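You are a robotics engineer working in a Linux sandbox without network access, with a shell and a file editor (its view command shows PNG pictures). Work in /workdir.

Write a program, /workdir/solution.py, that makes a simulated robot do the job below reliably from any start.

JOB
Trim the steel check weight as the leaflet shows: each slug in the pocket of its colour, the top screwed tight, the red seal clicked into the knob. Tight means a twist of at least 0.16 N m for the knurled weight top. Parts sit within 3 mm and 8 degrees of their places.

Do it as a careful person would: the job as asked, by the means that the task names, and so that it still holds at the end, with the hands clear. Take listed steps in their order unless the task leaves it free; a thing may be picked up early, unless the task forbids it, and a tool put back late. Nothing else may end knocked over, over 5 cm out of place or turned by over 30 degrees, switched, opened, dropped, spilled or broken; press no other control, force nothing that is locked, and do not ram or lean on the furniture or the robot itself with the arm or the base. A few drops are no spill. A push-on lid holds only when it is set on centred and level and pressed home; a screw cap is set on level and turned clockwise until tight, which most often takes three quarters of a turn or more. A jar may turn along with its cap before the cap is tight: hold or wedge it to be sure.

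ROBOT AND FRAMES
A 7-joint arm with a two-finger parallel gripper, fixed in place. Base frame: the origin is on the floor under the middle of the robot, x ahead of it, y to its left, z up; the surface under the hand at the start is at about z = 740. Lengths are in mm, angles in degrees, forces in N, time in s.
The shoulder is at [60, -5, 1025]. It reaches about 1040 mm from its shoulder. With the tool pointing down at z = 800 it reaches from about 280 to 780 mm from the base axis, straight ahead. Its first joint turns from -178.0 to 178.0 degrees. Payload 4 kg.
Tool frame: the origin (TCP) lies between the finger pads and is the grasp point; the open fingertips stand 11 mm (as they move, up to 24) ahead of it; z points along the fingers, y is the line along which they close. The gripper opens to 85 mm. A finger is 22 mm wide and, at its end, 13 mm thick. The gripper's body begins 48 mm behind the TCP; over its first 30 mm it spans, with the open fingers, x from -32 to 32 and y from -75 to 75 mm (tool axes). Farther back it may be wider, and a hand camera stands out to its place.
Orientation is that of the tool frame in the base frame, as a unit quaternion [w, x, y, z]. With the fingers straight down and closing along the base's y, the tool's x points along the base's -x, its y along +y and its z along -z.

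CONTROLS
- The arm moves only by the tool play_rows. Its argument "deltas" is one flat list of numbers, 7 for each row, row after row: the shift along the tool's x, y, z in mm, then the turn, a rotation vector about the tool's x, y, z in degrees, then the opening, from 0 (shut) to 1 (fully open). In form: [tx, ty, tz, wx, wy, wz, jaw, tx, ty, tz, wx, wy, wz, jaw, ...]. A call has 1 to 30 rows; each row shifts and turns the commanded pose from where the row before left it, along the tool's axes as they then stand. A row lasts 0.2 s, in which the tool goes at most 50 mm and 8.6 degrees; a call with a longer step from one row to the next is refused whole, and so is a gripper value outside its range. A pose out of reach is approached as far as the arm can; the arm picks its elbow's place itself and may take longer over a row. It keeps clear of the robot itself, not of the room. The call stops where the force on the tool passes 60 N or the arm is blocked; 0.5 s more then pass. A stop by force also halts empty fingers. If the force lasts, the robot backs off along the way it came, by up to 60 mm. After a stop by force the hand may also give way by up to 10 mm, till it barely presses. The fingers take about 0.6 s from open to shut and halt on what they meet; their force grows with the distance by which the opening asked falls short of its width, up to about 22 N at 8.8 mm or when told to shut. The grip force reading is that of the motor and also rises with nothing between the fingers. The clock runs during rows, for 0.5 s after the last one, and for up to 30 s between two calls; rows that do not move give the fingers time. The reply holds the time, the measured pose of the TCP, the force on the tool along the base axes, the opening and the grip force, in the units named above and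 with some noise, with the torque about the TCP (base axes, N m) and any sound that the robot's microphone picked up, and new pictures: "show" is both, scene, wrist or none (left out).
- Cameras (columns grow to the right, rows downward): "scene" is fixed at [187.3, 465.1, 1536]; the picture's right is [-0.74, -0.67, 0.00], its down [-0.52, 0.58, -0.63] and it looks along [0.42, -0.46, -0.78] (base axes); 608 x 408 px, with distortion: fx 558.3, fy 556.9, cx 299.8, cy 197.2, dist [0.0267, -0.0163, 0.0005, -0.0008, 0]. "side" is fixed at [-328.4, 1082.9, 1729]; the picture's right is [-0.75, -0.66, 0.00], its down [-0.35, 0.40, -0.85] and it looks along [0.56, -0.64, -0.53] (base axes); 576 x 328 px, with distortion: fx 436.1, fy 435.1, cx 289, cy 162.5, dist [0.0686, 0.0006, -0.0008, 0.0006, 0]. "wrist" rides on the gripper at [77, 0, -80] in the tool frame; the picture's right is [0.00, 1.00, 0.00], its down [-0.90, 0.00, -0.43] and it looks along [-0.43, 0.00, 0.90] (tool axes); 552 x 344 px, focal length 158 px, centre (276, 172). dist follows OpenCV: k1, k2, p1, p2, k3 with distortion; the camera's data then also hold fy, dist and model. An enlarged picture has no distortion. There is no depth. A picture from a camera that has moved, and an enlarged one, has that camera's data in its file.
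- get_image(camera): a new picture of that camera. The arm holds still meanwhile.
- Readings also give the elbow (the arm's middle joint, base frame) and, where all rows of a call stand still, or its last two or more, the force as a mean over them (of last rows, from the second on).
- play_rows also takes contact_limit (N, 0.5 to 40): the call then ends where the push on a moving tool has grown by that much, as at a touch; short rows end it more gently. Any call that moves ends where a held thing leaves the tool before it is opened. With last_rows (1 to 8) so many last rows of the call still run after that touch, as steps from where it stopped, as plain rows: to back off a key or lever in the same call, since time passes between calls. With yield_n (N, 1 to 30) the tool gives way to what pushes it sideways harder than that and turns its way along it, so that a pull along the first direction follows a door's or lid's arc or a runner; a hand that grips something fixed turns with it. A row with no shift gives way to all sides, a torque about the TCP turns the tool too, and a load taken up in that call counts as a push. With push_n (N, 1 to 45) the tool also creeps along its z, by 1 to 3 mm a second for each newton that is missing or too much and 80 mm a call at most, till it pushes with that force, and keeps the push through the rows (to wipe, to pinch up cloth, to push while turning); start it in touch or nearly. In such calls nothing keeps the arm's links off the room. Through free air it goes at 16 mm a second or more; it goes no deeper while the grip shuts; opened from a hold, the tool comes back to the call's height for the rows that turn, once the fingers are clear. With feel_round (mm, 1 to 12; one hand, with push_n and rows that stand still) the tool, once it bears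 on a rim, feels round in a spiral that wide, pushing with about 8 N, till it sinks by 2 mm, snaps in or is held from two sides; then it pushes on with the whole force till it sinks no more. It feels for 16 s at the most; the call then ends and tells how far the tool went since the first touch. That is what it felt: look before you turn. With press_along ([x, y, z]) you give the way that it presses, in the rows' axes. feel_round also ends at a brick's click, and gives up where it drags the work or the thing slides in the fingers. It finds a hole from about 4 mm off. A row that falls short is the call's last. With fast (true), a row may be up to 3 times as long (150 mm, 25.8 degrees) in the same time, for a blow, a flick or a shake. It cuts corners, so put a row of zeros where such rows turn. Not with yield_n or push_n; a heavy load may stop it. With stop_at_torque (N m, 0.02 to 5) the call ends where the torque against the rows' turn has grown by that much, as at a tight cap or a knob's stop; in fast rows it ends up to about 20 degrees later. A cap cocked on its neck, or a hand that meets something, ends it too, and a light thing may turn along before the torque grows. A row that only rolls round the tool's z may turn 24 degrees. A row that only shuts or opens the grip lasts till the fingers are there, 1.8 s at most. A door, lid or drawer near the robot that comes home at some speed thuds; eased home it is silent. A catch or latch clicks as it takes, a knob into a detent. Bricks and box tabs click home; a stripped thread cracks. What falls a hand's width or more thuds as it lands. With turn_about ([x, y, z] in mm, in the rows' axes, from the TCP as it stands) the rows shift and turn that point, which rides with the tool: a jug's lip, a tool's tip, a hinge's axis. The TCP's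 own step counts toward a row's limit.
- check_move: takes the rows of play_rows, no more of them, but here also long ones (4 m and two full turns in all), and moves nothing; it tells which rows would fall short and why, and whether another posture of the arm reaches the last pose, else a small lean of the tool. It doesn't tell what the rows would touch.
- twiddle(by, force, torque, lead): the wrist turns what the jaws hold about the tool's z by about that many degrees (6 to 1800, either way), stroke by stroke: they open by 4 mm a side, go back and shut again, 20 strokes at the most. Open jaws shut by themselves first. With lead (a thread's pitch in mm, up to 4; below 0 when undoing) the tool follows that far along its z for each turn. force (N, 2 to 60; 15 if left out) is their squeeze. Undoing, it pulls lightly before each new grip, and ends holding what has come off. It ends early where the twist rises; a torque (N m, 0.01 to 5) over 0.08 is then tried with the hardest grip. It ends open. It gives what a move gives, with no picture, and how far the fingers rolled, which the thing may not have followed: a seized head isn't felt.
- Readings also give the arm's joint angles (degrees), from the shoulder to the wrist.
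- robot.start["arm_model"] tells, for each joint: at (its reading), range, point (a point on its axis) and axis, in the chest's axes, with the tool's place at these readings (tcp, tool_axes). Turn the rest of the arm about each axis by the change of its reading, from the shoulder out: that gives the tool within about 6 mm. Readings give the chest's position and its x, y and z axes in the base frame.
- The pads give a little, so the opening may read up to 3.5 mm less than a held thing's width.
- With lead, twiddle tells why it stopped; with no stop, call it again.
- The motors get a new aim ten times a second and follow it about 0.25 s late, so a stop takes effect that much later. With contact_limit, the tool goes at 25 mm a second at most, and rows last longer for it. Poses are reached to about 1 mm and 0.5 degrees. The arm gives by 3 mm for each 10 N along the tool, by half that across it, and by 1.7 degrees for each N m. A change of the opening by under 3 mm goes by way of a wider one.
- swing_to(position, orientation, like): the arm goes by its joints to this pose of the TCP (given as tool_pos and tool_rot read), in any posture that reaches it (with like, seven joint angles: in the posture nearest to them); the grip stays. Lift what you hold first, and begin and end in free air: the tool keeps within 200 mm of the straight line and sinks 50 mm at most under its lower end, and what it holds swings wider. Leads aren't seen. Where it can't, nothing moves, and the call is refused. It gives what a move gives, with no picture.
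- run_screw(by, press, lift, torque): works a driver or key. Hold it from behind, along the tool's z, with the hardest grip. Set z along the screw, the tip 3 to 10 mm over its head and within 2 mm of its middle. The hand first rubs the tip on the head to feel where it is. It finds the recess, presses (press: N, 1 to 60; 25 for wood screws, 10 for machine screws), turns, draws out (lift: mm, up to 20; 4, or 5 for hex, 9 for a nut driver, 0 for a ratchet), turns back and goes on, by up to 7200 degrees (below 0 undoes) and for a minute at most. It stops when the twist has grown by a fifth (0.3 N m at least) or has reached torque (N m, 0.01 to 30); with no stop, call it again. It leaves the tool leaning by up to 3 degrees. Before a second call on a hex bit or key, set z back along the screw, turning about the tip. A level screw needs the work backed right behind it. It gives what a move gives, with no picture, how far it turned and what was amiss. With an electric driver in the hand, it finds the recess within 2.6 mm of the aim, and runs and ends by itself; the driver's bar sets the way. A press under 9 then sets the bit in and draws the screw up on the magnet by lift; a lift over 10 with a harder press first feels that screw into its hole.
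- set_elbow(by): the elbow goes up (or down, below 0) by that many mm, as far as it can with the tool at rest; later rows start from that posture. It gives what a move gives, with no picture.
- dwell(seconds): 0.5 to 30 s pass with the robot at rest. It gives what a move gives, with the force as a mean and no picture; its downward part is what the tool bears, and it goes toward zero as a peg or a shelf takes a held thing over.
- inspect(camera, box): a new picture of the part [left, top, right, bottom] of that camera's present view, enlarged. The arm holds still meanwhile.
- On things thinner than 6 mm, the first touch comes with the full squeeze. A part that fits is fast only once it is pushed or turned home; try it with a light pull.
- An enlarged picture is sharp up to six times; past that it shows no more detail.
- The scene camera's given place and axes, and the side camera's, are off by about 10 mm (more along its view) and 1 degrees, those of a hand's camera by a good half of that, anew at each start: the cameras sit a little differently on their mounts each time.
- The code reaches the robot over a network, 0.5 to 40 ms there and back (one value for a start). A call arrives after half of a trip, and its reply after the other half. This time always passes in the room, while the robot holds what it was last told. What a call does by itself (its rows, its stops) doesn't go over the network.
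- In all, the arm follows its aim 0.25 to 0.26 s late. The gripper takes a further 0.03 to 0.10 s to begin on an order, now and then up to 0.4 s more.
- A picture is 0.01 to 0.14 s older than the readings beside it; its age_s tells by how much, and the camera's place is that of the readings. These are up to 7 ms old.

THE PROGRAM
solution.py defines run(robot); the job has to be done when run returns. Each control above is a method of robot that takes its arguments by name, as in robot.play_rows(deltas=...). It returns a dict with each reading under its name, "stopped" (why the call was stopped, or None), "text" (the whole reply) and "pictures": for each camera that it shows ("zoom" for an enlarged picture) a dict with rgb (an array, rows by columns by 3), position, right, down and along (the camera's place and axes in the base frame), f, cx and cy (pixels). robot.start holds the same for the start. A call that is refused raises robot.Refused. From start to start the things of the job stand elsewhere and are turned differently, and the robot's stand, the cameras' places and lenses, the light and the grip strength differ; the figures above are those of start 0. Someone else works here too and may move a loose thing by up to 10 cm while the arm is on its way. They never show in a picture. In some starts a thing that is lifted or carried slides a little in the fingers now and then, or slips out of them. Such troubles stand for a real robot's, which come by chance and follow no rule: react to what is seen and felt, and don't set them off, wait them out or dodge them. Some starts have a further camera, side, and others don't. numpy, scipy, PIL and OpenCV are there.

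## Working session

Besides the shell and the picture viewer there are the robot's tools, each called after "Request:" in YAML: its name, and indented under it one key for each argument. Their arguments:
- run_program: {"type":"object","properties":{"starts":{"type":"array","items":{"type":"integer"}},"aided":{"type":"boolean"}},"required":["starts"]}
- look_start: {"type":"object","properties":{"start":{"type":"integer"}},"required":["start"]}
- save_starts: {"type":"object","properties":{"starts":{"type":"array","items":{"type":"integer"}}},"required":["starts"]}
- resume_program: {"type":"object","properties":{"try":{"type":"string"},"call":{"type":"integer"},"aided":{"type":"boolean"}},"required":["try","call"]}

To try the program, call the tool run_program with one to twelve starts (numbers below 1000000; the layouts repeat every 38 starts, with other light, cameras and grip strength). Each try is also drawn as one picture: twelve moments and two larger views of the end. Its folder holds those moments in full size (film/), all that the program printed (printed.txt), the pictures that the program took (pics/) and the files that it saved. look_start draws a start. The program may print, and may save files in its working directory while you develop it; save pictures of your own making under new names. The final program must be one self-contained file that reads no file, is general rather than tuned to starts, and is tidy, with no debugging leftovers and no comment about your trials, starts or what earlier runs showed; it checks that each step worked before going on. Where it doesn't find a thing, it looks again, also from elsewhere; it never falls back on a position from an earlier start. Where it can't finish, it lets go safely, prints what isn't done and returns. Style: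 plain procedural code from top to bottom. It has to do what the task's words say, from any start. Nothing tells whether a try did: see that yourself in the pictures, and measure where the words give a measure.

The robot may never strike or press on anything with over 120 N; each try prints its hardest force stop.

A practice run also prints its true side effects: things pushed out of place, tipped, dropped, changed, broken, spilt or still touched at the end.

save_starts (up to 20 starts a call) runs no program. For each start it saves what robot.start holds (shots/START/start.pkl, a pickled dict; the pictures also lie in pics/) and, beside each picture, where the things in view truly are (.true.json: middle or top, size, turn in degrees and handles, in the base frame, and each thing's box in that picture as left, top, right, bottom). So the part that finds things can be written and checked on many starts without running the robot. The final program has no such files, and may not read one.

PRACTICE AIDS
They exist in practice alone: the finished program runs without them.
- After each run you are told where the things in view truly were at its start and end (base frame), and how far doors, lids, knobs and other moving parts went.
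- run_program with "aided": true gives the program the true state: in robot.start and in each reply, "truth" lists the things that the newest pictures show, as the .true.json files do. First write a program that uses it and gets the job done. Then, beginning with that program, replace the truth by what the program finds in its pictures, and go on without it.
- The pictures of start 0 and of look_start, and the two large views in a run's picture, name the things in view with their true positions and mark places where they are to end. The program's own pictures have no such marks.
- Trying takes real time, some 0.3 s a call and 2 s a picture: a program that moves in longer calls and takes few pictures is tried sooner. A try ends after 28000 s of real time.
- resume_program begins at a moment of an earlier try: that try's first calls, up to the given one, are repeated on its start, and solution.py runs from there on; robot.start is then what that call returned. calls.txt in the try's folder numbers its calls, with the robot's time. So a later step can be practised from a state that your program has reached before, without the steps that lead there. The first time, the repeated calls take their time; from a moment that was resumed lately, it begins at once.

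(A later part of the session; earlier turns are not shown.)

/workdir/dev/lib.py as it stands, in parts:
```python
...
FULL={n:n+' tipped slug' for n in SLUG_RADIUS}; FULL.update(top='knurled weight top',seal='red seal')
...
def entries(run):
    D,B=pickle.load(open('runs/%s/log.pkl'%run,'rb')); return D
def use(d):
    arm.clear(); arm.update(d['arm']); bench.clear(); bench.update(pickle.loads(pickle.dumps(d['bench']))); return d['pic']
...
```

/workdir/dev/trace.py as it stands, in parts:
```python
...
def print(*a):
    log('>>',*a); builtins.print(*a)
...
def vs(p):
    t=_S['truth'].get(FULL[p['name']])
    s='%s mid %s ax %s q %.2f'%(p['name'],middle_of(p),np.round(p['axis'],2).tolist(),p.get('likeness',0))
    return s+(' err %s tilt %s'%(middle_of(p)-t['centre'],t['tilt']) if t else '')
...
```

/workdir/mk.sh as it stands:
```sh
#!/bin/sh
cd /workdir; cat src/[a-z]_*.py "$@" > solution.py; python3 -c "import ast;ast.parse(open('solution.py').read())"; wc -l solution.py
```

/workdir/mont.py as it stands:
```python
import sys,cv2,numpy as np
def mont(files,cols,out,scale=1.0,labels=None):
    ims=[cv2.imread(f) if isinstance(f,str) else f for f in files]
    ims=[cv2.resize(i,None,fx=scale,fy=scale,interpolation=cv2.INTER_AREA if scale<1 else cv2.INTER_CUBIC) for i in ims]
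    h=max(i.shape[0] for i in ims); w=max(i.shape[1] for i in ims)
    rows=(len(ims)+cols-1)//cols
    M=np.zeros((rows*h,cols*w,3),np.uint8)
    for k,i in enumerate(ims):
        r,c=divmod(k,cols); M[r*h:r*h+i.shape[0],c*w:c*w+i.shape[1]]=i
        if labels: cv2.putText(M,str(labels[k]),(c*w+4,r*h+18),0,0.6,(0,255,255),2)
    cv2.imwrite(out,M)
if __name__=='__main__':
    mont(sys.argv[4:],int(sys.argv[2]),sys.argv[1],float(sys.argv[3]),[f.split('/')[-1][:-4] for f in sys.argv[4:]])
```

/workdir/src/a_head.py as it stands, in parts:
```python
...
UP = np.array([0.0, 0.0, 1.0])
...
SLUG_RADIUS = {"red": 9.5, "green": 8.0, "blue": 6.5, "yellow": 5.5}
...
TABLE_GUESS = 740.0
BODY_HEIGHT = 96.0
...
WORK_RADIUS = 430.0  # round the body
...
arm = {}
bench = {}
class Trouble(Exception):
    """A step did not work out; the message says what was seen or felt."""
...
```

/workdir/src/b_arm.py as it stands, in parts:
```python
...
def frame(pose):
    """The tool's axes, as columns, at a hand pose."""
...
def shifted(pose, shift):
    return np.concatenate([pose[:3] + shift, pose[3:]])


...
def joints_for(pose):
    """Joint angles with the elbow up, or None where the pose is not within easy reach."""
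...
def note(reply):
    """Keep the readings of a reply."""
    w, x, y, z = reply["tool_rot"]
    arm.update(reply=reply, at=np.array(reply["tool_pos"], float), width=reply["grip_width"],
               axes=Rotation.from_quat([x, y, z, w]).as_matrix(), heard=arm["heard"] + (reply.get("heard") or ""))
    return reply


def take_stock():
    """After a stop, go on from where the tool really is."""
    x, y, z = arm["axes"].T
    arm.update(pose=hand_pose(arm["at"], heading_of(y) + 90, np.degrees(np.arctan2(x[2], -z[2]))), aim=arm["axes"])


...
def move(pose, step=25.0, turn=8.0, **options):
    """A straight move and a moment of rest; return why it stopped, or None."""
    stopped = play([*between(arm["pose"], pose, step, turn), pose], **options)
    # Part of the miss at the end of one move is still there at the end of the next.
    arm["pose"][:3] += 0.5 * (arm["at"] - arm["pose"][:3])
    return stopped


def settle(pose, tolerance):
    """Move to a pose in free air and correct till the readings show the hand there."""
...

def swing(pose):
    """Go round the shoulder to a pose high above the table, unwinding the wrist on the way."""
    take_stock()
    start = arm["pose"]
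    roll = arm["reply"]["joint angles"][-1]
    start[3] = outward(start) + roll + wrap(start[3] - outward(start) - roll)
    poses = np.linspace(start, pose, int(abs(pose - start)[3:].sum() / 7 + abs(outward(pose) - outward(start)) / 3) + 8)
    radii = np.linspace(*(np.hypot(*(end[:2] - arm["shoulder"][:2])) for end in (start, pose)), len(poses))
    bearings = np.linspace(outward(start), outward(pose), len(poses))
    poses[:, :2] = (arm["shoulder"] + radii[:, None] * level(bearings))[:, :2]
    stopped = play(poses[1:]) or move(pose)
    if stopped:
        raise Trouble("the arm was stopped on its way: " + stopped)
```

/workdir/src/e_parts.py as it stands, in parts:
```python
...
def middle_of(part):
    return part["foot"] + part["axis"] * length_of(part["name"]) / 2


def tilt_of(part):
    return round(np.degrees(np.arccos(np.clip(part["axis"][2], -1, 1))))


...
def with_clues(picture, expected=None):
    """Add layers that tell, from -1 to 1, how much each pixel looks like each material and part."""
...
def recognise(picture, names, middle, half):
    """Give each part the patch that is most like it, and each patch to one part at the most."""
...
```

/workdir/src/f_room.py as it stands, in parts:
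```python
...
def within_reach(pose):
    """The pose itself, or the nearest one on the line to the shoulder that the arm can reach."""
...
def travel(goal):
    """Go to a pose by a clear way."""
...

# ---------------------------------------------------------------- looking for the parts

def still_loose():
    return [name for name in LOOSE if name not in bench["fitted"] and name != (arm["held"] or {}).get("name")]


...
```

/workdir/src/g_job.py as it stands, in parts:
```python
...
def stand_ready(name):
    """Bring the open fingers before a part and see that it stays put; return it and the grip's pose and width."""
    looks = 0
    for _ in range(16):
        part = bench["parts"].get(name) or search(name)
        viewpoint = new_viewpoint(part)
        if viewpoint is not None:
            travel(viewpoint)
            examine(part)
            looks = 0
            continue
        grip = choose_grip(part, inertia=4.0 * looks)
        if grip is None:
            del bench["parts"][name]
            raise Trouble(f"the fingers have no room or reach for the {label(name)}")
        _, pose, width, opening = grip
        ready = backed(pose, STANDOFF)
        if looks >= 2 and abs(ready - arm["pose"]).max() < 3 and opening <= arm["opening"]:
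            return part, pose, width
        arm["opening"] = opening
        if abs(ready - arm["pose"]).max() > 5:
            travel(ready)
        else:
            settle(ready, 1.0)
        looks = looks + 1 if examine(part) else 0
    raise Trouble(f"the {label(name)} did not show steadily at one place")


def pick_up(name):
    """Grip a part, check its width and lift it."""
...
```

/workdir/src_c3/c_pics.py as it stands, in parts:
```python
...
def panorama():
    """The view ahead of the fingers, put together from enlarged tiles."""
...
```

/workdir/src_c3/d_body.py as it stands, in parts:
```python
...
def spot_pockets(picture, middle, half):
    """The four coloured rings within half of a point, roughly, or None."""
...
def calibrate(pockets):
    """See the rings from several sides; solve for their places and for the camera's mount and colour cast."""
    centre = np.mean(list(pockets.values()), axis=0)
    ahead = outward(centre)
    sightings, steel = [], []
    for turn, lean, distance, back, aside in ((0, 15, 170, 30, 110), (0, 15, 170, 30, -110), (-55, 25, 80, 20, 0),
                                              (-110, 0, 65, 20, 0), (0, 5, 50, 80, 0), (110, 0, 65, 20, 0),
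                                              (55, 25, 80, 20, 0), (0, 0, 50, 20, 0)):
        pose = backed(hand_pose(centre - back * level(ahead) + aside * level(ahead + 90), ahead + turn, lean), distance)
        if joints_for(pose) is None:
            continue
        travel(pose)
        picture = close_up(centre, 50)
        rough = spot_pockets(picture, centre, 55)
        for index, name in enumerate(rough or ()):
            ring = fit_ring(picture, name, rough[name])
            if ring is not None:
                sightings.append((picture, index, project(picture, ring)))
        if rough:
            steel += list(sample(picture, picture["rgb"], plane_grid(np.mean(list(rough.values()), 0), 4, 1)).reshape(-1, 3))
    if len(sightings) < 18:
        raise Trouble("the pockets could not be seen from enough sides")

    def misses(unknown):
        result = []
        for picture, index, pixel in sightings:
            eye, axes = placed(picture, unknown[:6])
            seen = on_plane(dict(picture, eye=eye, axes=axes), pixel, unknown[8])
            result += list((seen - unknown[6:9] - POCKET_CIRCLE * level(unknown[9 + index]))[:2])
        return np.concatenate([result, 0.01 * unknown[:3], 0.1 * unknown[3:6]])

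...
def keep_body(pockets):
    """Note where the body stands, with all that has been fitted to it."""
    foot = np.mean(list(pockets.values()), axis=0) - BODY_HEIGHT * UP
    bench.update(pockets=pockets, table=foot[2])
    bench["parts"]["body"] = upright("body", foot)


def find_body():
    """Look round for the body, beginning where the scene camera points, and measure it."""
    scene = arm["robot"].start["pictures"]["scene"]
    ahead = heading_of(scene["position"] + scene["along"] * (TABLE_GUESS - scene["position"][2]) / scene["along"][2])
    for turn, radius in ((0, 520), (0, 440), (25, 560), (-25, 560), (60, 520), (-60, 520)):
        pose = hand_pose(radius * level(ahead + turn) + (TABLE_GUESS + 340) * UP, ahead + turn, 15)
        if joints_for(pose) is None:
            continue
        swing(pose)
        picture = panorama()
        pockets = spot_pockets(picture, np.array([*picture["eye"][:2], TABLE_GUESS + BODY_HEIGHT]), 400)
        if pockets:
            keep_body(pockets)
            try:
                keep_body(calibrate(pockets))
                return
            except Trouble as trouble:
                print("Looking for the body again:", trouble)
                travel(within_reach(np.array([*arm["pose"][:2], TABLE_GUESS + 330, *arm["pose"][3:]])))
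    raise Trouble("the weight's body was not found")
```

Request:
run_program:
  starts: [19]

```text
start 19: the program ran to its end; ended at 36 s after 20 calls; force stops 0; side effects: none; picture: runs/022_start19/film.png
truly, at the start (base frame, mm): red tipped slug middle [213.0, 621.0, 754.0], turned 177.0 degrees; blue tipped slug middle [201.0, 399.0, 754.0], turned 94.0 degrees; green tipped slug middle [325.0, 574.0, 754.0], turned -179.0 degrees; yellow tipped slug middle [-48.0, 590.0, 754.0], turned -99.0 degrees; knurled weight top middle [320.0, 494.0, 768.0], turned -174.0 degrees; red seal middle [142.0, 443.0, 748.0], turned 55.0 degrees; check weight body middle [210.0, 535.0, 788.0], turned 0.0 degrees
truly, at the end (base frame, mm): red tipped slug middle [213.0, 621.0, 754.0], turned 177.0 degrees; blue tipped slug middle [201.0, 399.0, 754.0], turned 94.0 degrees; green tipped slug middle [325.0, 574.0, 754.0], turned -179.0 degrees; yellow tipped slug middle [-48.0, 590.0, 754.0], turned -99.0 degrees; knurled weight top middle [320.0, 494.0, 768.0], turned -174.0 degrees; red seal middle [142.0, 443.0, 748.0], turned 55.0 degrees; check weight body middle [210.0, 535.0, 788.0], turned 0.0 degrees; slug holder middle [60.0, 545.0, 747.0], turned 0.0 degrees; check weight leaflet middle [242.0, 805.0, 873.0], turned 6.0 degrees
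swing [   5.  520. 1080.   90.   15.] True REFUSED it found no way there; nothing moved
swing [   5.  520. 1080.   90.   15.] False None [77.5, 20.8, -29.3, 79.3, 15.0, 68.1, -17.9] [99.1, 140.6, 1419.9] [97. 18.  0. 80.  2. 67. -8.]
swing [ 320.  450. 1080.   60.   15.] True None [58.3, 18.0, -2.2, 80.4, 1.0, 66.8, -0.6] [129.6, 109.1, 1425.3] [60. 18.  0. 81. -0. 67. -0.]
swing [ 195.  502. 1080.   75.   15.] True None [72.6, 18.1, -3.3, 80.2, 1.5, 66.9, -1.3] [103.3, 121.3, 1425.5] [75. 18.  0. 81.  0. 67. -0.]
swing [ 105.  518. 1080.   85.   15.] True None [85.2, 17.9, 0.5, 80.6, -0.2, 66.5, 0.3] [75.0, 127.7, 1425.2] [85. 18.  0. 81.  0. 67.  0.]
swing [  15.  518. 1080.   95.   15.] True None [93.8, 17.9, -1.5, 80.6, 0.5, 66.6, -0.5] [57.7, 130.8, 1424.1] [95. 18.  0. 81.  0. 67.  0.]
swing [ -74.  502. 1080.  105.   15.] True REFUSED it found no way there; nothing moved
swing [ 320.  450. 1080.   60.   15.] True None [60.4, 17.9, 0.9, 80.5, -0.5, 66.8, 0.6] [130.5, 110.3, 1425.1] [60. 18.  0. 81. -0. 67. -0.]
70 None [-0.25047453  0.15983719  0.2       ] [67.3, 18.1, -3.7, 80.3, 1.5, 66.8, -1.0] [113.8, 121.7, 1426.6]
80 None [ 0.20294761 -0.20003157  0.2       ] [74.0, 18.3, -8.3, 80.2, 3.3, 66.8, -2.5] [101.8, 126.4, 1423.5]
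90 None [-0.1  0.2 -0.3] [81.0, 18.7, -12.8, 80.1, 5.4, 66.9, -4.2] [84.7, 129.6, 1427.3]
100 None [ 0.49705239 -1.20003157  0.4       ] [87.7, 18.7, -17.4, 80.4, 7.0, 66.7, -5.5] [69.9, 133.7, 1424.2]
110 None [0.05047453 0.25983719 0.6       ] [88.3, 21.0, -32.0, 79.5, 14.0, 67.9, -11.0] [69.9, 147.2, 1421.9]
120 None [ 0.6        -0.43320997  0.        ] [86.3, 25.8, -53.4, 79.6, 25.9, 70.5, -20.1] [76.7, 179.7, 1405.7]
130 None [-0.55044296  0.45688958  0.6       ] [90.8, 31.6, -67.9, 79.1, 36.2, 74.8, -27.7] [66.4, 216.4, 1382.9]
120 None [-0.6         0.36679003 -0.6       ] [80.9, 31.3, -66.9, 79.1, 35.0, 74.3, -26.7] [102.2, 210.6, 1387.1]
100 None [ 0.29705239  0.09996843 -0.8       ] [61.8, 29.6, -63.3, 79.4, 32.1, 72.8, -24.5] [163.9, 172.7, 1394.5]
80 None [-0.19705239  0.19996843 -0.2       ] [43.2, 28.3, -60.1, 79.3, 30.0, 72.1, -22.7] [210.6, 126.2, 1398.0]
60 None [ 0.2        -0.33320997  0.8       ] [25.3, 26.6, -55.4, 79.3, 27.0, 71.0, -20.6] [228.3, 72.3, 1403.6]
```

```bash
cd /workdir && cat > t.py <<'E'
from dev.ed import *
cut('b','def swing(pose):',None,'''def swing(pose):
    """Go to a pose by the joints, into the posture with the elbow up unless the robot's mast is in its way."""
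    x, y, z, w = Rotation.from_matrix(frame(pose)).as_quat().tolist()
    for posture in ({"like": np.array(joints_for(pose)).tolist()}, {}):
        try:
            reply = note(arm["robot"].swing_to(position=pose[:3].tolist(), orientation=[w, x, y, z], **posture))
            break
        except arm["robot"].Refused:
            continue
    else:
        raise Trouble("the arm found no way to its viewpoint")
    arm.update(pose=np.array(pose, float), aim=frame(pose))
    if reply["stopped"]:
        take_stock()
        raise Trouble("the arm was stopped on its way: " + reply["stopped"])
    note(arm["robot"].dwell(seconds=0.5))


''')
cut('d','        if joints_for(pose) is None:\n            continue\n        swing(pose)','    raise Trouble("the weight','''        if joints_for(pose) is None:
            continue
        try:
            swing(pose)
            picture = panorama()
            pockets = spot_pockets(picture, np.array([*picture["eye"][:2], TABLE_GUESS + BODY_HEIGHT]), 400)
            if pockets:
                keep_body(pockets)
                keep_body(calibrate(pockets))
                return
        except Trouble as trouble:
            print("Looking for the body again:", trouble)
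            raise_hand()
''')
sub('f','''# ---------------------------------------------------------------- looking for the parts
''','''def raise_hand():
    """Take the hand straight up, well above the work."""
    move(within_reach(shifted(arm["pose"], max(TABLE_GUESS + 320 - arm["pose"][2], 0) * UP)))


# ---------------------------------------------------------------- looking for the parts
''')
sub('g','''        if abs(ready - arm["pose"]).max() > 5:
            travel(ready)
        else:
            settle(ready, 1.0)
''','''        try:
            if abs(ready - arm["pose"]).max() > 5:
                travel(ready)
            else:
                settle(ready, 1.0)
        except Trouble:
            bench["failed grips"].append(pose)
            raise
''')
E
python3 t.py; cat > t.py <<'E'
exec(open('dev/lib.py').read())
import time
# replay all recorded recognitions with the new multi-view scoring
for run in sys.argv[1:]:
    D=entries(run); S=[]; last=None; bad=n=0
    for d in D:
        p=use(d); bench['sightings']=S; bench['mistaken']=[]
        if 'green' not in bench or not bench['leaflets'] and d['calls']<45 and False: continue
        if arm['held']: S=[s for s in S if s['name']!=arm['held']['name']]; continue
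        ex=d['expected']
        if ex is None and p['rgb'].shape[1]<1000: continue
        if ex is not None and last is not None and np.linalg.norm(last-p['eye'])<5: continue
        last=p['eye']
        q=with_clues(p,ex); t=time.time()
        if ex is None: r=recognise(q,still_loose(),bench['parts']['body']['foot']+14*UP,WORK_RADIUS)
        else: r=recognise(q,[o for o in still_loose() if (o=='top')==(ex['name']=='top')],middle_of(ex),70)
        S=bench['sightings']
        for k,v in r.items():
            T=d['truth'].get(FULL[k]); n+=1
            e=np.linalg.norm(middle_of(v)-T['centre']) if T else 99
            tt=T['tilt'] if T else -1
            if k in SLUG_RADIUS: tt=min(tt,180-tt)
            wrong=e>3 or abs(tilt_of(v)-tt)>10
            if wrong or tt>10: print(run,d['calls'],'S' if ex is None else 'E',k,'tilt',tilt_of(v),tt,'q %.2f m %.2f n %d e %.1f'%(v['likeness'],v['merit'],len(v['eyes']),e),'WRONG'*int(wrong))
        if d['calls']>400 and run.endswith('25'): break
        if run.endswith('26') and 330<d['calls']<900: pass
E
timeout 550 python3 t.py 020_start25 2>&1 | head -50
```

```text
020_start25 40 S blue tilt 90 90 q 0.75 m 0.75 n 1 e 2.3 
020_start25 40 S blue tilt 90 90 q 0.75 m 0.75 n 1 e 2.3 
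020_start25 66 E blue tilt 90 90 q 0.91 m 0.82 n 2 e 1.3 
020_start25 88 E blue tilt 90 90 q 0.72 m 0.77 n 3 e 0.9 
020_start25 111 S blue tilt 90 90 q 0.62 m 0.31 n 2 e 2.4 
020_start25 114 E blue tilt 90 90 q 0.57 m 0.36 n 3 e 0.6 
020_start25 122 S blue tilt 90 90 q 0.62 m 0.37 n 3 e 2.1 
020_start25 130 S blue tilt 90 90 q 0.48 m 0.40 n 4 e 0.8 
020_start25 138 S blue tilt 90 90 q 0.63 m 0.44 n 5 e 1.8 
020_start25 146 S blue tilt 90 90 q 0.67 m 0.47 n 6 e 2.0 
020_start25 154 S blue tilt 90 90 q 0.37 m 0.45 n 7 e 1.0 
020_start25 162 S blue tilt 90 90 q 0.61 m 0.48 n 8 e 1.7 
020_start25 181 S blue tilt 90 90 q 0.61 m 0.47 n 8 e 2.1 
020_start25 184 E blue tilt 90 90 q 0.56 m 0.45 n 8 e 0.6 
020_start25 192 S blue tilt 90 90 q 0.63 m 0.48 n 8 e 1.9 
020_start25 200 S blue tilt 90 90 q 0.47 m 0.47 n 8 e 0.9 
020_start25 208 S blue tilt 90 90 q 0.63 m 0.47 n 8 e 1.9 
020_start25 216 S blue tilt 90 90 q 0.63 m 0.47 n 8 e 1.8 
020_start25 224 S blue tilt 90 90 q 0.39 m 0.47 n 8 e 1.0 
020_start25 232 S blue tilt 90 90 q 0.56 m 0.47 n 8 e 1.5 
020_start25 251 S blue tilt 90 90 q 0.62 m 0.46 n 8 e 2.0 
020_start25 254 E blue tilt 90 90 q 0.56 m 0.45 n 8 e 0.7 
020_start25 262 S blue tilt 90 90 q 0.64 m 0.46 n 8 e 2.1 
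020_start25 270 S blue tilt 90 90 q 0.49 m 0.46 n 8 e 0.9 
020_start25 278 S blue tilt 90 90 q 0.66 m 0.48 n 8 e 1.4 
020_start25 286 S blue tilt 90 90 q 0.67 m 0.48 n 8 e 1.7 
020_start25 294 S blue tilt 90 90 q 0.36 m 0.47 n 8 e 0.8 
020_start25 302 S blue tilt 90 90 q 0.58 m 0.48 n 8 e 1.7 
020_start25 321 S blue tilt 90 90 q 0.59 m 0.46 n 8 e 2.2 
020_start25 329 S blue tilt 90 90 q 0.50 m 0.47 n 8 e 0.8 
020_start25 337 S blue tilt 90 90 q 0.63 m 0.47 n 8 e 1.6 
020_start25 340 E blue tilt 90 90 q 0.56 m 0.45 n 8 e 0.6 
020_start25 348 S blue tilt 90 90 q 0.58 m 0.46 n 8 e 1.7 
020_start25 356 S blue tilt 90 90 q 0.49 m 0.46 n 8 e 0.9 
020_start25 364 S blue tilt 90 90 q 0.65 m 0.47 n 8 e 1.5 
020_start25 372 S blue tilt 90 90 q 0.64 m 0.46 n 8 e 1.7 
020_start25 380 S blue tilt 90 90 q 0.38 m 0.47 n 8 e 1.3 
020_start25 388 S blue tilt 90 90 q 0.59 m 0.46 n 8 e 1.8 
020_start25 407 S blue tilt 90 90 q 0.64 m 0.48 n 8 e 1.6 
```

```bash
cd /workdir && sed -i 's/^        p=use(d); bench/        if run.endswith("26") and (330<d["calls"]<640 or 690<d["calls"]<915): S=[]; continue\n        p=use(d); bench/' t.py; timeout 550 python3 t.py 020_start26 2>&1 | head -50
```

```text
020_start26 293 S seal tilt 0 180 q 0.78 m 0.78 n 1 e 3.1 WRONG
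020_start26 296 E seal tilt 180 180 q 0.80 m 0.78 n 2 e 1.0 
020_start26 299 E seal tilt 180 180 q 0.80 m 0.78 n 2 e 0.9 
020_start26 311 E seal tilt 180 180 q 0.75 m 0.75 n 1 e 1.0 
020_start26 652 E seal tilt 180 180 q 0.78 m 0.78 n 1 e 1.0 
020_start26 672 S seal tilt 180 180 q 0.78 m 0.76 n 2 e 0.8 
020_start26 675 E seal tilt 180 180 q 0.76 m 0.76 n 2 e 0.8 
020_start26 678 E seal tilt 180 180 q 0.76 m 0.76 n 2 e 0.6 
020_start26 921 S seal tilt 56 55 q 0.77 m 0.77 n 1 e 1.2 
020_start26 924 E seal tilt 56 55 q 0.86 m 0.78 n 2 e 1.4 
020_start26 927 E seal tilt 56 55 q 0.85 m 0.81 n 3 e 1.3 
```

```bash
cd /workdir && sed -i "s/s='%s mid %s ax %s q %.2f'%(p\['name'\],middle_of(p),np.round(p\['axis'\],2).tolist(),p.get('likeness',0))/s='%s mid %s ax %s q %.2f n%d'%(p['name'],middle_of(p),np.round(p['axis'],2).tolist(),p.get('likeness',0),len(p.get('eyes',())))/" dev/trace.py && grep -n "n%d" dev/trace.py; ./mk.sh dev/trace.py
```

```text
27:    s='%s mid %s ax %s q %.2f n%d'%(p['name'],middle_of(p),np.round(p['axis'],2).tolist(),p.get('likeness',0),len(p.get('eyes',())))
1498 solution.py
```

Request:
run_program:
  starts: [19,25,26,2,1,4,5,8,9,10,11,12]
  aided: true

```text
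start 19: the program ran to its end; ended at 526 s after 304 calls; force stops 0; side effects: none; picture: runs/023_start19/film.png
truly, at the start (base frame, mm): red tipped slug middle [213.0, 621.0, 754.0], turned 177.0 degrees; blue tipped slug middle [201.0, 399.0, 754.0], turned 94.0 degrees; green tipped slug middle [325.0, 574.0, 754.0], turned -179.0 degrees; yellow tipped slug middle [-48.0, 590.0, 754.0], turned -99.0 degrees; knurled weight top middle [320.0, 494.0, 768.0], turned -174.0 degrees; red seal middle [142.0, 443.0, 748.0], turned 55.0 degrees; check weight body middle [210.0, 535.0, 788.0], turned 0.0 degrees
truly, at the end (base frame, mm): red tipped slug middle [197.0, 548.0, 834.0], turned 160.0 degrees; blue tipped slug middle [222.0, 548.0, 834.0], turned 95.0 degrees; green tipped slug middle [223.0, 522.0, 834.0], turned 86.0 degrees; yellow tipped slug middle [197.0, 523.0, 834.0], turned -133.0 degrees; knurled weight top middle [210.0, 535.0, 852.0], turned -145.0 degrees; red seal middle [210.0, 535.0, 882.0], turned 32.0 degrees; check weight body middle [210.0, 535.0, 788.0], turned 0.0 degrees; slug holder middle [60.0, 545.0, 747.0], turned 0.0 degrees; check weight leaflet middle [242.0, 805.0, 873.0], turned 6.0 degrees
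Trying the green slug again: the green slug has left the fingers
The top was screwed on by 3.0 turns, to 0.36 N m.
Trying the seal again: the seal has left the fingers
Done: the slugs are in their pockets, the top is tight and the seal has clicked in.

start 25: the program ran to its end; ended at 2400 s after 614 calls; force stops 0; side effects: none; picture: runs/023_start25/film.png
truly, at the start (base frame, mm): red tipped slug middle [339.0, 579.0, 754.0], turned 83.0 degrees; blue tipped slug middle [258.0, 433.0, 747.0], turned -95.0 degrees; green tipped slug middle [282.0, 396.0, 754.0], turned 9.0 degrees; yellow tipped slug middle [496.0, 478.0, 754.0], turned 27.0 degrees; knurled weight top middle [513.0, 397.0, 768.0], turned -27.0 degrees; red seal middle [118.0, 595.0, 748.0], turned 168.0 degrees
truly, at the end (base frame, mm): red tipped slug middle [347.0, 498.0, 834.0], turned 52.0 degrees; blue tipped slug middle [18.0, 456.0, 747.0], turned -152.0 degrees; green tipped slug middle [372.0, 473.0, 834.0], turned 7.0 degrees; yellow tipped slug middle [496.0, 478.0, 754.0], turned 27.0 degrees; knurled weight top middle [513.0, 397.0, 768.0], turned -27.0 degrees; red seal middle [118.0, 595.0, 748.0], turned 168.0 degrees; pan carrier middle [-6.0, 424.0, 748.0], turned 7.0 degrees; round pan middle [5.0, 590.0, 753.0], turned 90.0 degrees; slug holder middle [212.0, 484.0, 747.0], turned -9.0 degrees; display module middle [-152.0, 620.0, 751.0], turned 0.0 degrees; balance base middle [-230.0, 465.0, 768.0], turned 0.0 degrees; check weight body middle [360.0, 485.0, 788.0], turned 0.0 degrees; magnifying glass middle [60.0, 845.0, 749.0], turned 97.0 degrees; balance leaflet middle [-230.0, 804.0, 873.0], turned 0.0 degrees
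Trying the blue slug again: the blue slug has left the fingers
Trying the blue slug again: the fingers met something at the blue slug
Trying the blue slug again: the fingers met something at the blue slug
Trying the blue slug again: the fingers met something at the blue slug
Trying the blue slug again: the fingers met something at the blue slug
Trying the blue slug again: the fingers met something at the blue slug
Trying the blue slug again: the fingers met something at the blue slug
Trying the blue slug again: the fingers met something at the blue slug
Trying the blue slug again: the fingers met something at the blue slug
Trying the blue slug again: the fingers met something at the blue slug
Trying the blue slug again: the fingers met something at the blue slug
Trying the blue slug again: the fingers met something at the blue slug
Trying the blue slug again: the fingers met something at the blue slug
Trying the blue slug again: the fingers met something at the blue slug
Trying the blue slug again: the fingers met something at the blue slug
Trying the blue slug again: the fingers met something at the blue slug
Trying the blue slug again: the fingers met something at the blue slug
Trying the blue slug again: the fingers met something at the blue slug
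Trying the blue slug again: the fingers met something at the blue slug
Trying the blue slug again: the fingers met something at the blue slug
Stopped: the blue slug could not be fitted
Not done: blue slug, yellow slug, top, seal

start 26: the program ran to its end; ended at 490 s after 318 calls; force stops 0; side effects: none; picture: runs/023_start26/film.png
truly, at the start (base frame, mm): red tipped slug middle [582.0, 233.0, 754.0], turned 155.0 degrees; blue tipped slug middle [654.0, 133.0, 754.0], turned -162.0 degrees; green tipped slug middle [601.0, 19.0, 754.0], turned 112.0 degrees; yellow tipped slug middle [471.0, 153.0, 754.0], turned 107.0 degrees; knurled weight top middle [592.0, -127.0, 768.0], turned 163.0 degrees; red seal middle [690.0, 21.0, 748.0], turned 91.0 degrees; check weight body middle [585.0, 140.0, 788.0], turned -90.0 degrees
truly, at the end (base frame, mm): red tipped slug middle [598.0, 152.0, 834.0], turned 95.0 degrees; blue tipped slug middle [597.0, 127.0, 834.0], turned 143.0 degrees; green tipped slug middle [573.0, 128.0, 834.0], turned 155.0 degrees; yellow tipped slug middle [572.0, 153.0, 834.0], turned 113.0 degrees; knurled weight top middle [585.0, 140.0, 852.0], turned -168.0 degrees; red seal middle [585.0, 140.0, 883.0], turned 107.0 degrees; check weight body middle [585.0, 140.0, 788.0], turned -90.0 degrees; slug holder middle [595.0, 290.0, 747.0], turned -90.0 degrees; check weight leaflet middle [851.0, 92.0, 873.0], turned -93.0 degrees
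The top was screwed on by 3.0 turns, to 0.34 N m.
Done: the slugs are in their pockets, the top is tight and the seal has clicked in.

start 2: the program ran to its end; ended at 576 s after 326 calls; force stops 0; side effects: none; picture: runs/023_start2/film.png
truly, at the start (base frame, mm): red tipped slug middle [596.0, 137.0, 754.0], turned 78.0 degrees; blue tipped slug middle [736.0, 273.0, 754.0], turned -131.0 degrees; green tipped slug middle [547.0, 301.0, 754.0], turned -58.0 degrees; yellow tipped slug middle [608.0, 372.0, 754.0], turned -1.0 degrees; knurled weight top middle [736.0, -21.0, 768.0], turned 55.0 degrees; red seal middle [770.0, 412.0, 748.0], turned 70.0 degrees; check weight body middle [685.0, 190.0, 788.0], turned -90.0 degrees; slug holder middle [695.0, 340.0, 747.0], turned -90.0 degrees
truly, at the end (base frame, mm): red tipped slug middle [697.0, 203.0, 834.0], turned 39.0 degrees; green tipped slug middle [673.0, 177.0, 834.0], turned -72.0 degrees; yellow tipped slug middle [672.0, 202.0, 834.0], turned 37.0 degrees; knurled weight top middle [685.0, 190.0, 852.0], turned 72.0 degrees; red seal middle [685.0, 190.0, 882.0], turned 53.0 degrees; check weight body middle [685.0, 190.0, 788.0], turned -90.0 degrees; check weight leaflet middle [920.0, 138.0, 873.0], turned -90.0 degrees; slug holder middle [695.0, 340.0, 747.0], turned -90.0 degrees
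Trying the blue slug again: the blue slug has left the fingers
The top was screwed on by 3.0 turns, to 0.37 N m.
Done: the slugs are in their pockets, the top is tight and the seal has clicked in.

start 1: the program ran to its end; ended at 464 s after 300 calls; force stops 0; side effects: none; picture: runs/023_start1/film.png
truly, at the start (base frame, mm): red tipped slug middle [489.0, 151.0, 754.0], turned -69.0 degrees; blue tipped slug middle [669.0, 212.0, 754.0], turned -142.0 degrees; green tipped slug middle [538.0, 211.0, 754.0], turned 73.0 degrees; yellow tipped slug middle [459.0, 214.0, 754.0], turned 75.0 degrees; knurled weight top middle [638.0, -15.0, 768.0], turned -105.0 degrees; red seal middle [481.0, 25.0, 748.0], turned 70.0 degrees; check weight body middle [585.0, 140.0, 788.0], turned -90.0 degrees; slug holder middle [595.0, 290.0, 747.0], turned -90.0 degrees; pan carrier middle [525.0, 505.0, 748.0], turned -85.0 degrees
truly, at the end (base frame, mm): red tipped slug middle [597.0, 153.0, 834.0], turned -69.0 degrees; blue tipped slug middle [597.0, 127.0, 834.0], turned -144.0 degrees; green tipped slug middle [572.0, 128.0, 834.0], turned -6.0 degrees; yellow tipped slug middle [573.0, 152.0, 834.0], turned 61.0 degrees; knurled weight top middle [585.0, 140.0, 852.0], turned -90.0 degrees; red seal middle [585.0, 140.0, 883.0], turned 85.0 degrees; check weight body middle [585.0, 140.0, 788.0], turned -90.0 degrees; slug holder middle [595.0, 290.0, 747.0], turned -90.0 degrees; check weight leaflet middle [832.0, 131.0, 873.0], turned -91.0 degrees
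Trying the green slug again: the fingers shut to 0 mm at the green slug
The top was screwed on by 3.0 turns, to 0.51 N m.
Done: the slugs are in their pockets, the top is tight and the seal has clicked in.

start 4: the program ran to its end; ended at 451 s after 279 calls; force stops 0; side effects: none; picture: runs/023_start4/film.png
truly, at the start (base frame, mm): red tipped slug middle [647.0, 369.0, 754.0], turned 74.0 degrees; blue tipped slug middle [617.0, 245.0, 754.0], turned -47.0 degrees; green tipped slug middle [671.0, 226.0, 754.0], turned -34.0 degrees; yellow tipped slug middle [497.0, 110.0, 754.0], turned 111.0 degrees; knurled weight top middle [479.0, 174.0, 768.0], turned -175.0 degrees; red seal middle [575.0, 62.0, 748.0], turned 79.0 degrees; check weight body middle [585.0, 140.0, 788.0], turned -90.0 degrees; slug holder middle [595.0, 290.0, 747.0], turned -90.0 degrees
truly, at the end (base frame, mm): red tipped slug middle [597.0, 152.0, 834.0], turned 60.0 degrees; blue tipped slug middle [597.0, 127.0, 834.0], turned -106.0 degrees; green tipped slug middle [572.0, 128.0, 834.0], turned -36.0 degrees; yellow tipped slug middle [572.0, 153.0, 834.0], turned 7.0 degrees; knurled weight top middle [585.0, 140.0, 852.0], turned -160.0 degrees; red seal middle [585.0, 140.0, 882.0], turned 49.0 degrees; check weight body middle [585.0, 140.0, 788.0], turned -90.0 degrees; slug holder middle [595.0, 290.0, 747.0], turned -90.0 degrees; check weight leaflet middle [868.0, 146.0, 873.0], turned -91.0 degrees
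The top was screwed on by 3.0 turns, to 0.53 N m.
Done: the slugs are in their pockets, the top is tight and the seal has clicked in.

start 5: the program ran to its end; ended at 446 s after 299 calls; force stops 0; side effects: none; picture: runs/023_start5/film.png
truly, at the start (base frame, mm): red tipped slug middle [433.0, 529.0, 754.0], turned 105.0 degrees; blue tipped slug middle [592.0, 393.0, 754.0], turned 61.0 degrees; green tipped slug middle [317.0, 384.0, 754.0], turned -144.0 degrees; yellow tipped slug middle [470.0, 569.0, 754.0], turned 50.0 degrees; knurled weight top middle [590.0, 473.0, 768.0], turned 174.0 degrees; red seal middle [320.0, 466.0, 748.0], turned -17.0 degrees; check weight body middle [410.0, 435.0, 788.0], turned 0.0 degrees
truly, at the end (base frame, mm): red tipped slug middle [397.0, 447.0, 834.0], turned 98.0 degrees; blue tipped slug middle [422.0, 447.0, 834.0], turned 63.0 degrees; green tipped slug middle [423.0, 423.0, 834.0], turned -110.0 degrees; yellow tipped slug middle [397.0, 422.0, 834.0], turned 58.0 degrees; knurled weight top middle [410.0, 435.0, 852.0], turned -180.0 degrees; red seal middle [410.0, 435.0, 882.0], turned -102.0 degrees; check weight body middle [410.0, 435.0, 788.0], turned 0.0 degrees; slug holder middle [260.0, 445.0, 747.0], turned 0.0 degrees; check weight leaflet middle [391.0, 703.0, 873.0], turned -1.0 degrees
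The top was screwed on by 3.0 turns, to 0.37 N m.
Done: the slugs are in their pockets, the top is tight and the seal has clicked in.

start 8: the program ran to its end; ended at 457 s after 293 calls; force stops 0; side effects: none; picture: runs/023_start8/film.png
truly, at the start (base frame, mm): red tipped slug middle [463.0, 212.0, 754.0], turned -140.0 degrees; blue tipped slug middle [517.0, 280.0, 754.0], turned -135.0 degrees; green tipped slug middle [697.0, 139.0, 754.0], turned 10.0 degrees; yellow tipped slug middle [713.0, 293.0, 754.0], turned 60.0 degrees; knurled weight top middle [564.0, -10.0, 768.0], turned 52.0 degrees; red seal middle [576.0, 98.0, 748.0], turned -24.0 degrees; check weight body middle [585.0, 190.0, 788.0], turned -90.0 degrees
truly, at the end (base frame, mm): red tipped slug middle [597.0, 203.0, 834.0], turned -151.0 degrees; blue tipped slug middle [598.0, 177.0, 834.0], turned -97.0 degrees; green tipped slug middle [573.0, 178.0, 834.0], turned 13.0 degrees; yellow tipped slug middle [572.0, 202.0, 834.0], turned 11.0 degrees; knurled weight top middle [585.0, 190.0, 852.0], turned 74.0 degrees; red seal middle [585.0, 190.0, 882.0], turned 73.0 degrees; check weight body middle [585.0, 190.0, 788.0], turned -90.0 degrees; slug holder middle [595.0, 340.0, 747.0], turned -90.0 degrees; check weight leaflet middle [869.0, 173.0, 873.0], turned -91.0 degrees
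Trying the red slug again: the red slug has left the fingers
The top was screwed on by 3.0 turns, to 0.31 N m.
Done: the slugs are in their pockets, the top is tight and the seal has clicked in.

start 9: the program ran to its end; ended at 414 s after 271 calls; force stops 0; side effects: none; picture: runs/023_start9/film.png
truly, at the start (base frame, mm): red tipped slug middle [361.0, -267.0, 754.0], turned 134.0 degrees; blue tipped slug middle [698.0, -104.0, 754.0], turned 118.0 degrees; green tipped slug middle [591.0, -355.0, 754.0], turned -13.0 degrees; yellow tipped slug middle [378.0, -325.0, 754.0], turned 104.0 degrees; knurled weight top middle [425.0, -414.0, 768.0], turned -103.0 degrees; red seal middle [526.0, -197.0, 748.0], turned -161.0 degrees; pan carrier middle [728.0, -14.0, 748.0], turned -130.0 degrees; slug holder middle [626.0, -215.0, 747.0], turned -135.0 degrees; check weight body middle [513.0, -314.0, 788.0], turned -135.0 degrees
truly, at the end (base frame, mm): red tipped slug middle [531.0, -315.0, 834.0], turned 145.0 degrees; blue tipped slug middle [513.0, -332.0, 834.0], turned 99.0 degrees; green tipped slug middle [495.0, -315.0, 834.0], turned -19.0 degrees; yellow tipped slug middle [513.0, -297.0, 834.0], turned 117.0 degrees; knurled weight top middle [513.0, -314.0, 852.0], turned -93.0 degrees; red seal middle [513.0, -314.0, 882.0], turned -151.0 degrees; check weight body middle [513.0, -314.0, 788.0], turned -135.0 degrees; slug holder middle [626.0, -215.0, 747.0], turned -135.0 degrees; check weight leaflet middle [683.0, -507.0, 873.0], turned -136.0 degrees
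The top was screwed on by 3.0 turns, to 0.48 N m.
Done: the slugs are in their pockets, the top is tight and the seal has clicked in.

start 10: the program ran to its end; ended at 463 s after 308 calls; force stops 0; side effects: none; picture: runs/023_start10/film.png
truly, at the start (base frame, mm): red tipped slug middle [688.0, 162.0, 754.0], turned -162.0 degrees; blue tipped slug middle [635.0, 394.0, 754.0], turned 36.0 degrees; green tipped slug middle [474.0, 173.0, 754.0], turned -121.0 degrees; yellow tipped slug middle [500.0, 400.0, 754.0], turned 110.0 degrees; knurled weight top middle [514.0, -34.0, 768.0], turned -2.0 degrees; red seal middle [459.0, 234.0, 748.0], turned -65.0 degrees; check weight body middle [585.0, 140.0, 788.0], turned -90.0 degrees
truly, at the end (base frame, mm): red tipped slug middle [598.0, 152.0, 834.0], turned -161.0 degrees; blue tipped slug middle [598.0, 127.0, 834.0], turned 23.0 degrees; green tipped slug middle [572.0, 127.0, 834.0], turned -139.0 degrees; yellow tipped slug middle [572.0, 152.0, 834.0], turned 78.0 degrees; knurled weight top middle [585.0, 140.0, 852.0], turned 13.0 degrees; red seal middle [585.0, 140.0, 883.0], turned -81.0 degrees; check weight body middle [585.0, 140.0, 788.0], turned -90.0 degrees; slug holder middle [595.0, 290.0, 747.0], turned -90.0 degrees; check weight leaflet middle [867.0, 124.0, 873.0], turned -88.0 degrees; round pan middle [690.0, 495.0, 753.0], turned 0.0 degrees
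The top was screwed on by 3.0 turns, to 0.36 N m.
Done: the slugs are in their pockets, the top is tight and the seal has clicked in.

start 11: the program ran to its end; ended at 417 s after 266 calls; force stops 0; side effects: none; picture: runs/023_start11/film.png
truly, at the start (base frame, mm): red tipped slug middle [472.0, 397.0, 754.0], turned -73.0 degrees; blue tipped slug middle [661.0, 137.0, 754.0], turned -55.0 degrees; green tipped slug middle [527.0, 356.0, 754.0], turned 90.0 degrees; yellow tipped slug middle [536.0, 10.0, 754.0], turned -144.0 degrees; knurled weight top middle [520.0, -122.0, 768.0], turned -149.0 degrees; red seal middle [650.0, 188.0, 748.0], turned -142.0 degrees
truly, at the end (base frame, mm): red tipped slug middle [547.0, 153.0, 834.0], turned -100.0 degrees; blue tipped slug middle [547.0, 128.0, 834.0], turned -67.0 degrees; green tipped slug middle [523.0, 128.0, 834.0], turned 75.0 degrees; yellow tipped slug middle [523.0, 153.0, 834.0], turned -128.0 degrees; knurled weight top middle [535.0, 140.0, 852.0], turned -118.0 degrees; red seal middle [535.0, 140.0, 883.0], turned -141.0 degrees; check weight body middle [535.0, 140.0, 788.0], turned -90.0 degrees; slug holder middle [545.0, 290.0, 747.0], turned -90.0 degrees; check weight leaflet middle [807.0, 112.0, 873.0], turned -92.0 degrees
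The top was screwed on by 3.0 turns, to 0.53 N m.
Done: the slugs are in their pockets, the top is tight and the seal has clicked in.

start 12: the program ran to its end; ended at 452 s after 285 calls; force stops 0; side effects: none; picture: runs/023_start12/film.png
truly, at the start (base frame, mm): red tipped slug middle [500.0, 274.0, 754.0], turned -159.0 degrees; blue tipped slug middle [478.0, 207.0, 754.0], turned 78.0 degrees; green tipped slug middle [676.0, 283.0, 754.0], turned 127.0 degrees; yellow tipped slug middle [706.0, 249.0, 754.0], turned 123.0 degrees; knurled weight top middle [673.0, -41.0, 768.0], turned 179.0 degrees; red seal middle [598.0, 37.0, 748.0], turned -150.0 degrees; check weight body middle [585.0, 190.0, 788.0], turned -90.0 degrees; slug holder middle [595.0, 340.0, 747.0], turned -90.0 degrees; pan carrier middle [525.0, 555.0, 748.0], turned -85.0 degrees
truly, at the end (base frame, mm): red tipped slug middle [597.0, 203.0, 834.0], turned -137.0 degrees; blue tipped slug middle [598.0, 177.0, 834.0], turned 63.0 degrees; green tipped slug middle [572.0, 178.0, 834.0], turned 116.0 degrees; yellow tipped slug middle [572.0, 203.0, 834.0], turned 103.0 degrees; knurled weight top middle [585.0, 190.0, 852.0], turned -161.0 degrees; red seal middle [585.0, 190.0, 883.0], turned -130.0 degrees; check weight body middle [585.0, 190.0, 788.0], turned -90.0 degrees; slug holder middle [595.0, 340.0, 747.0], turned -90.0 degrees; check weight leaflet middle [855.0, 188.0, 873.0], turned -85.0 degrees
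The top was screwed on by 3.0 turns, to 0.39 N m.
Done: the slugs are in their pockets, the top is tight and the seal has clicked in.
```

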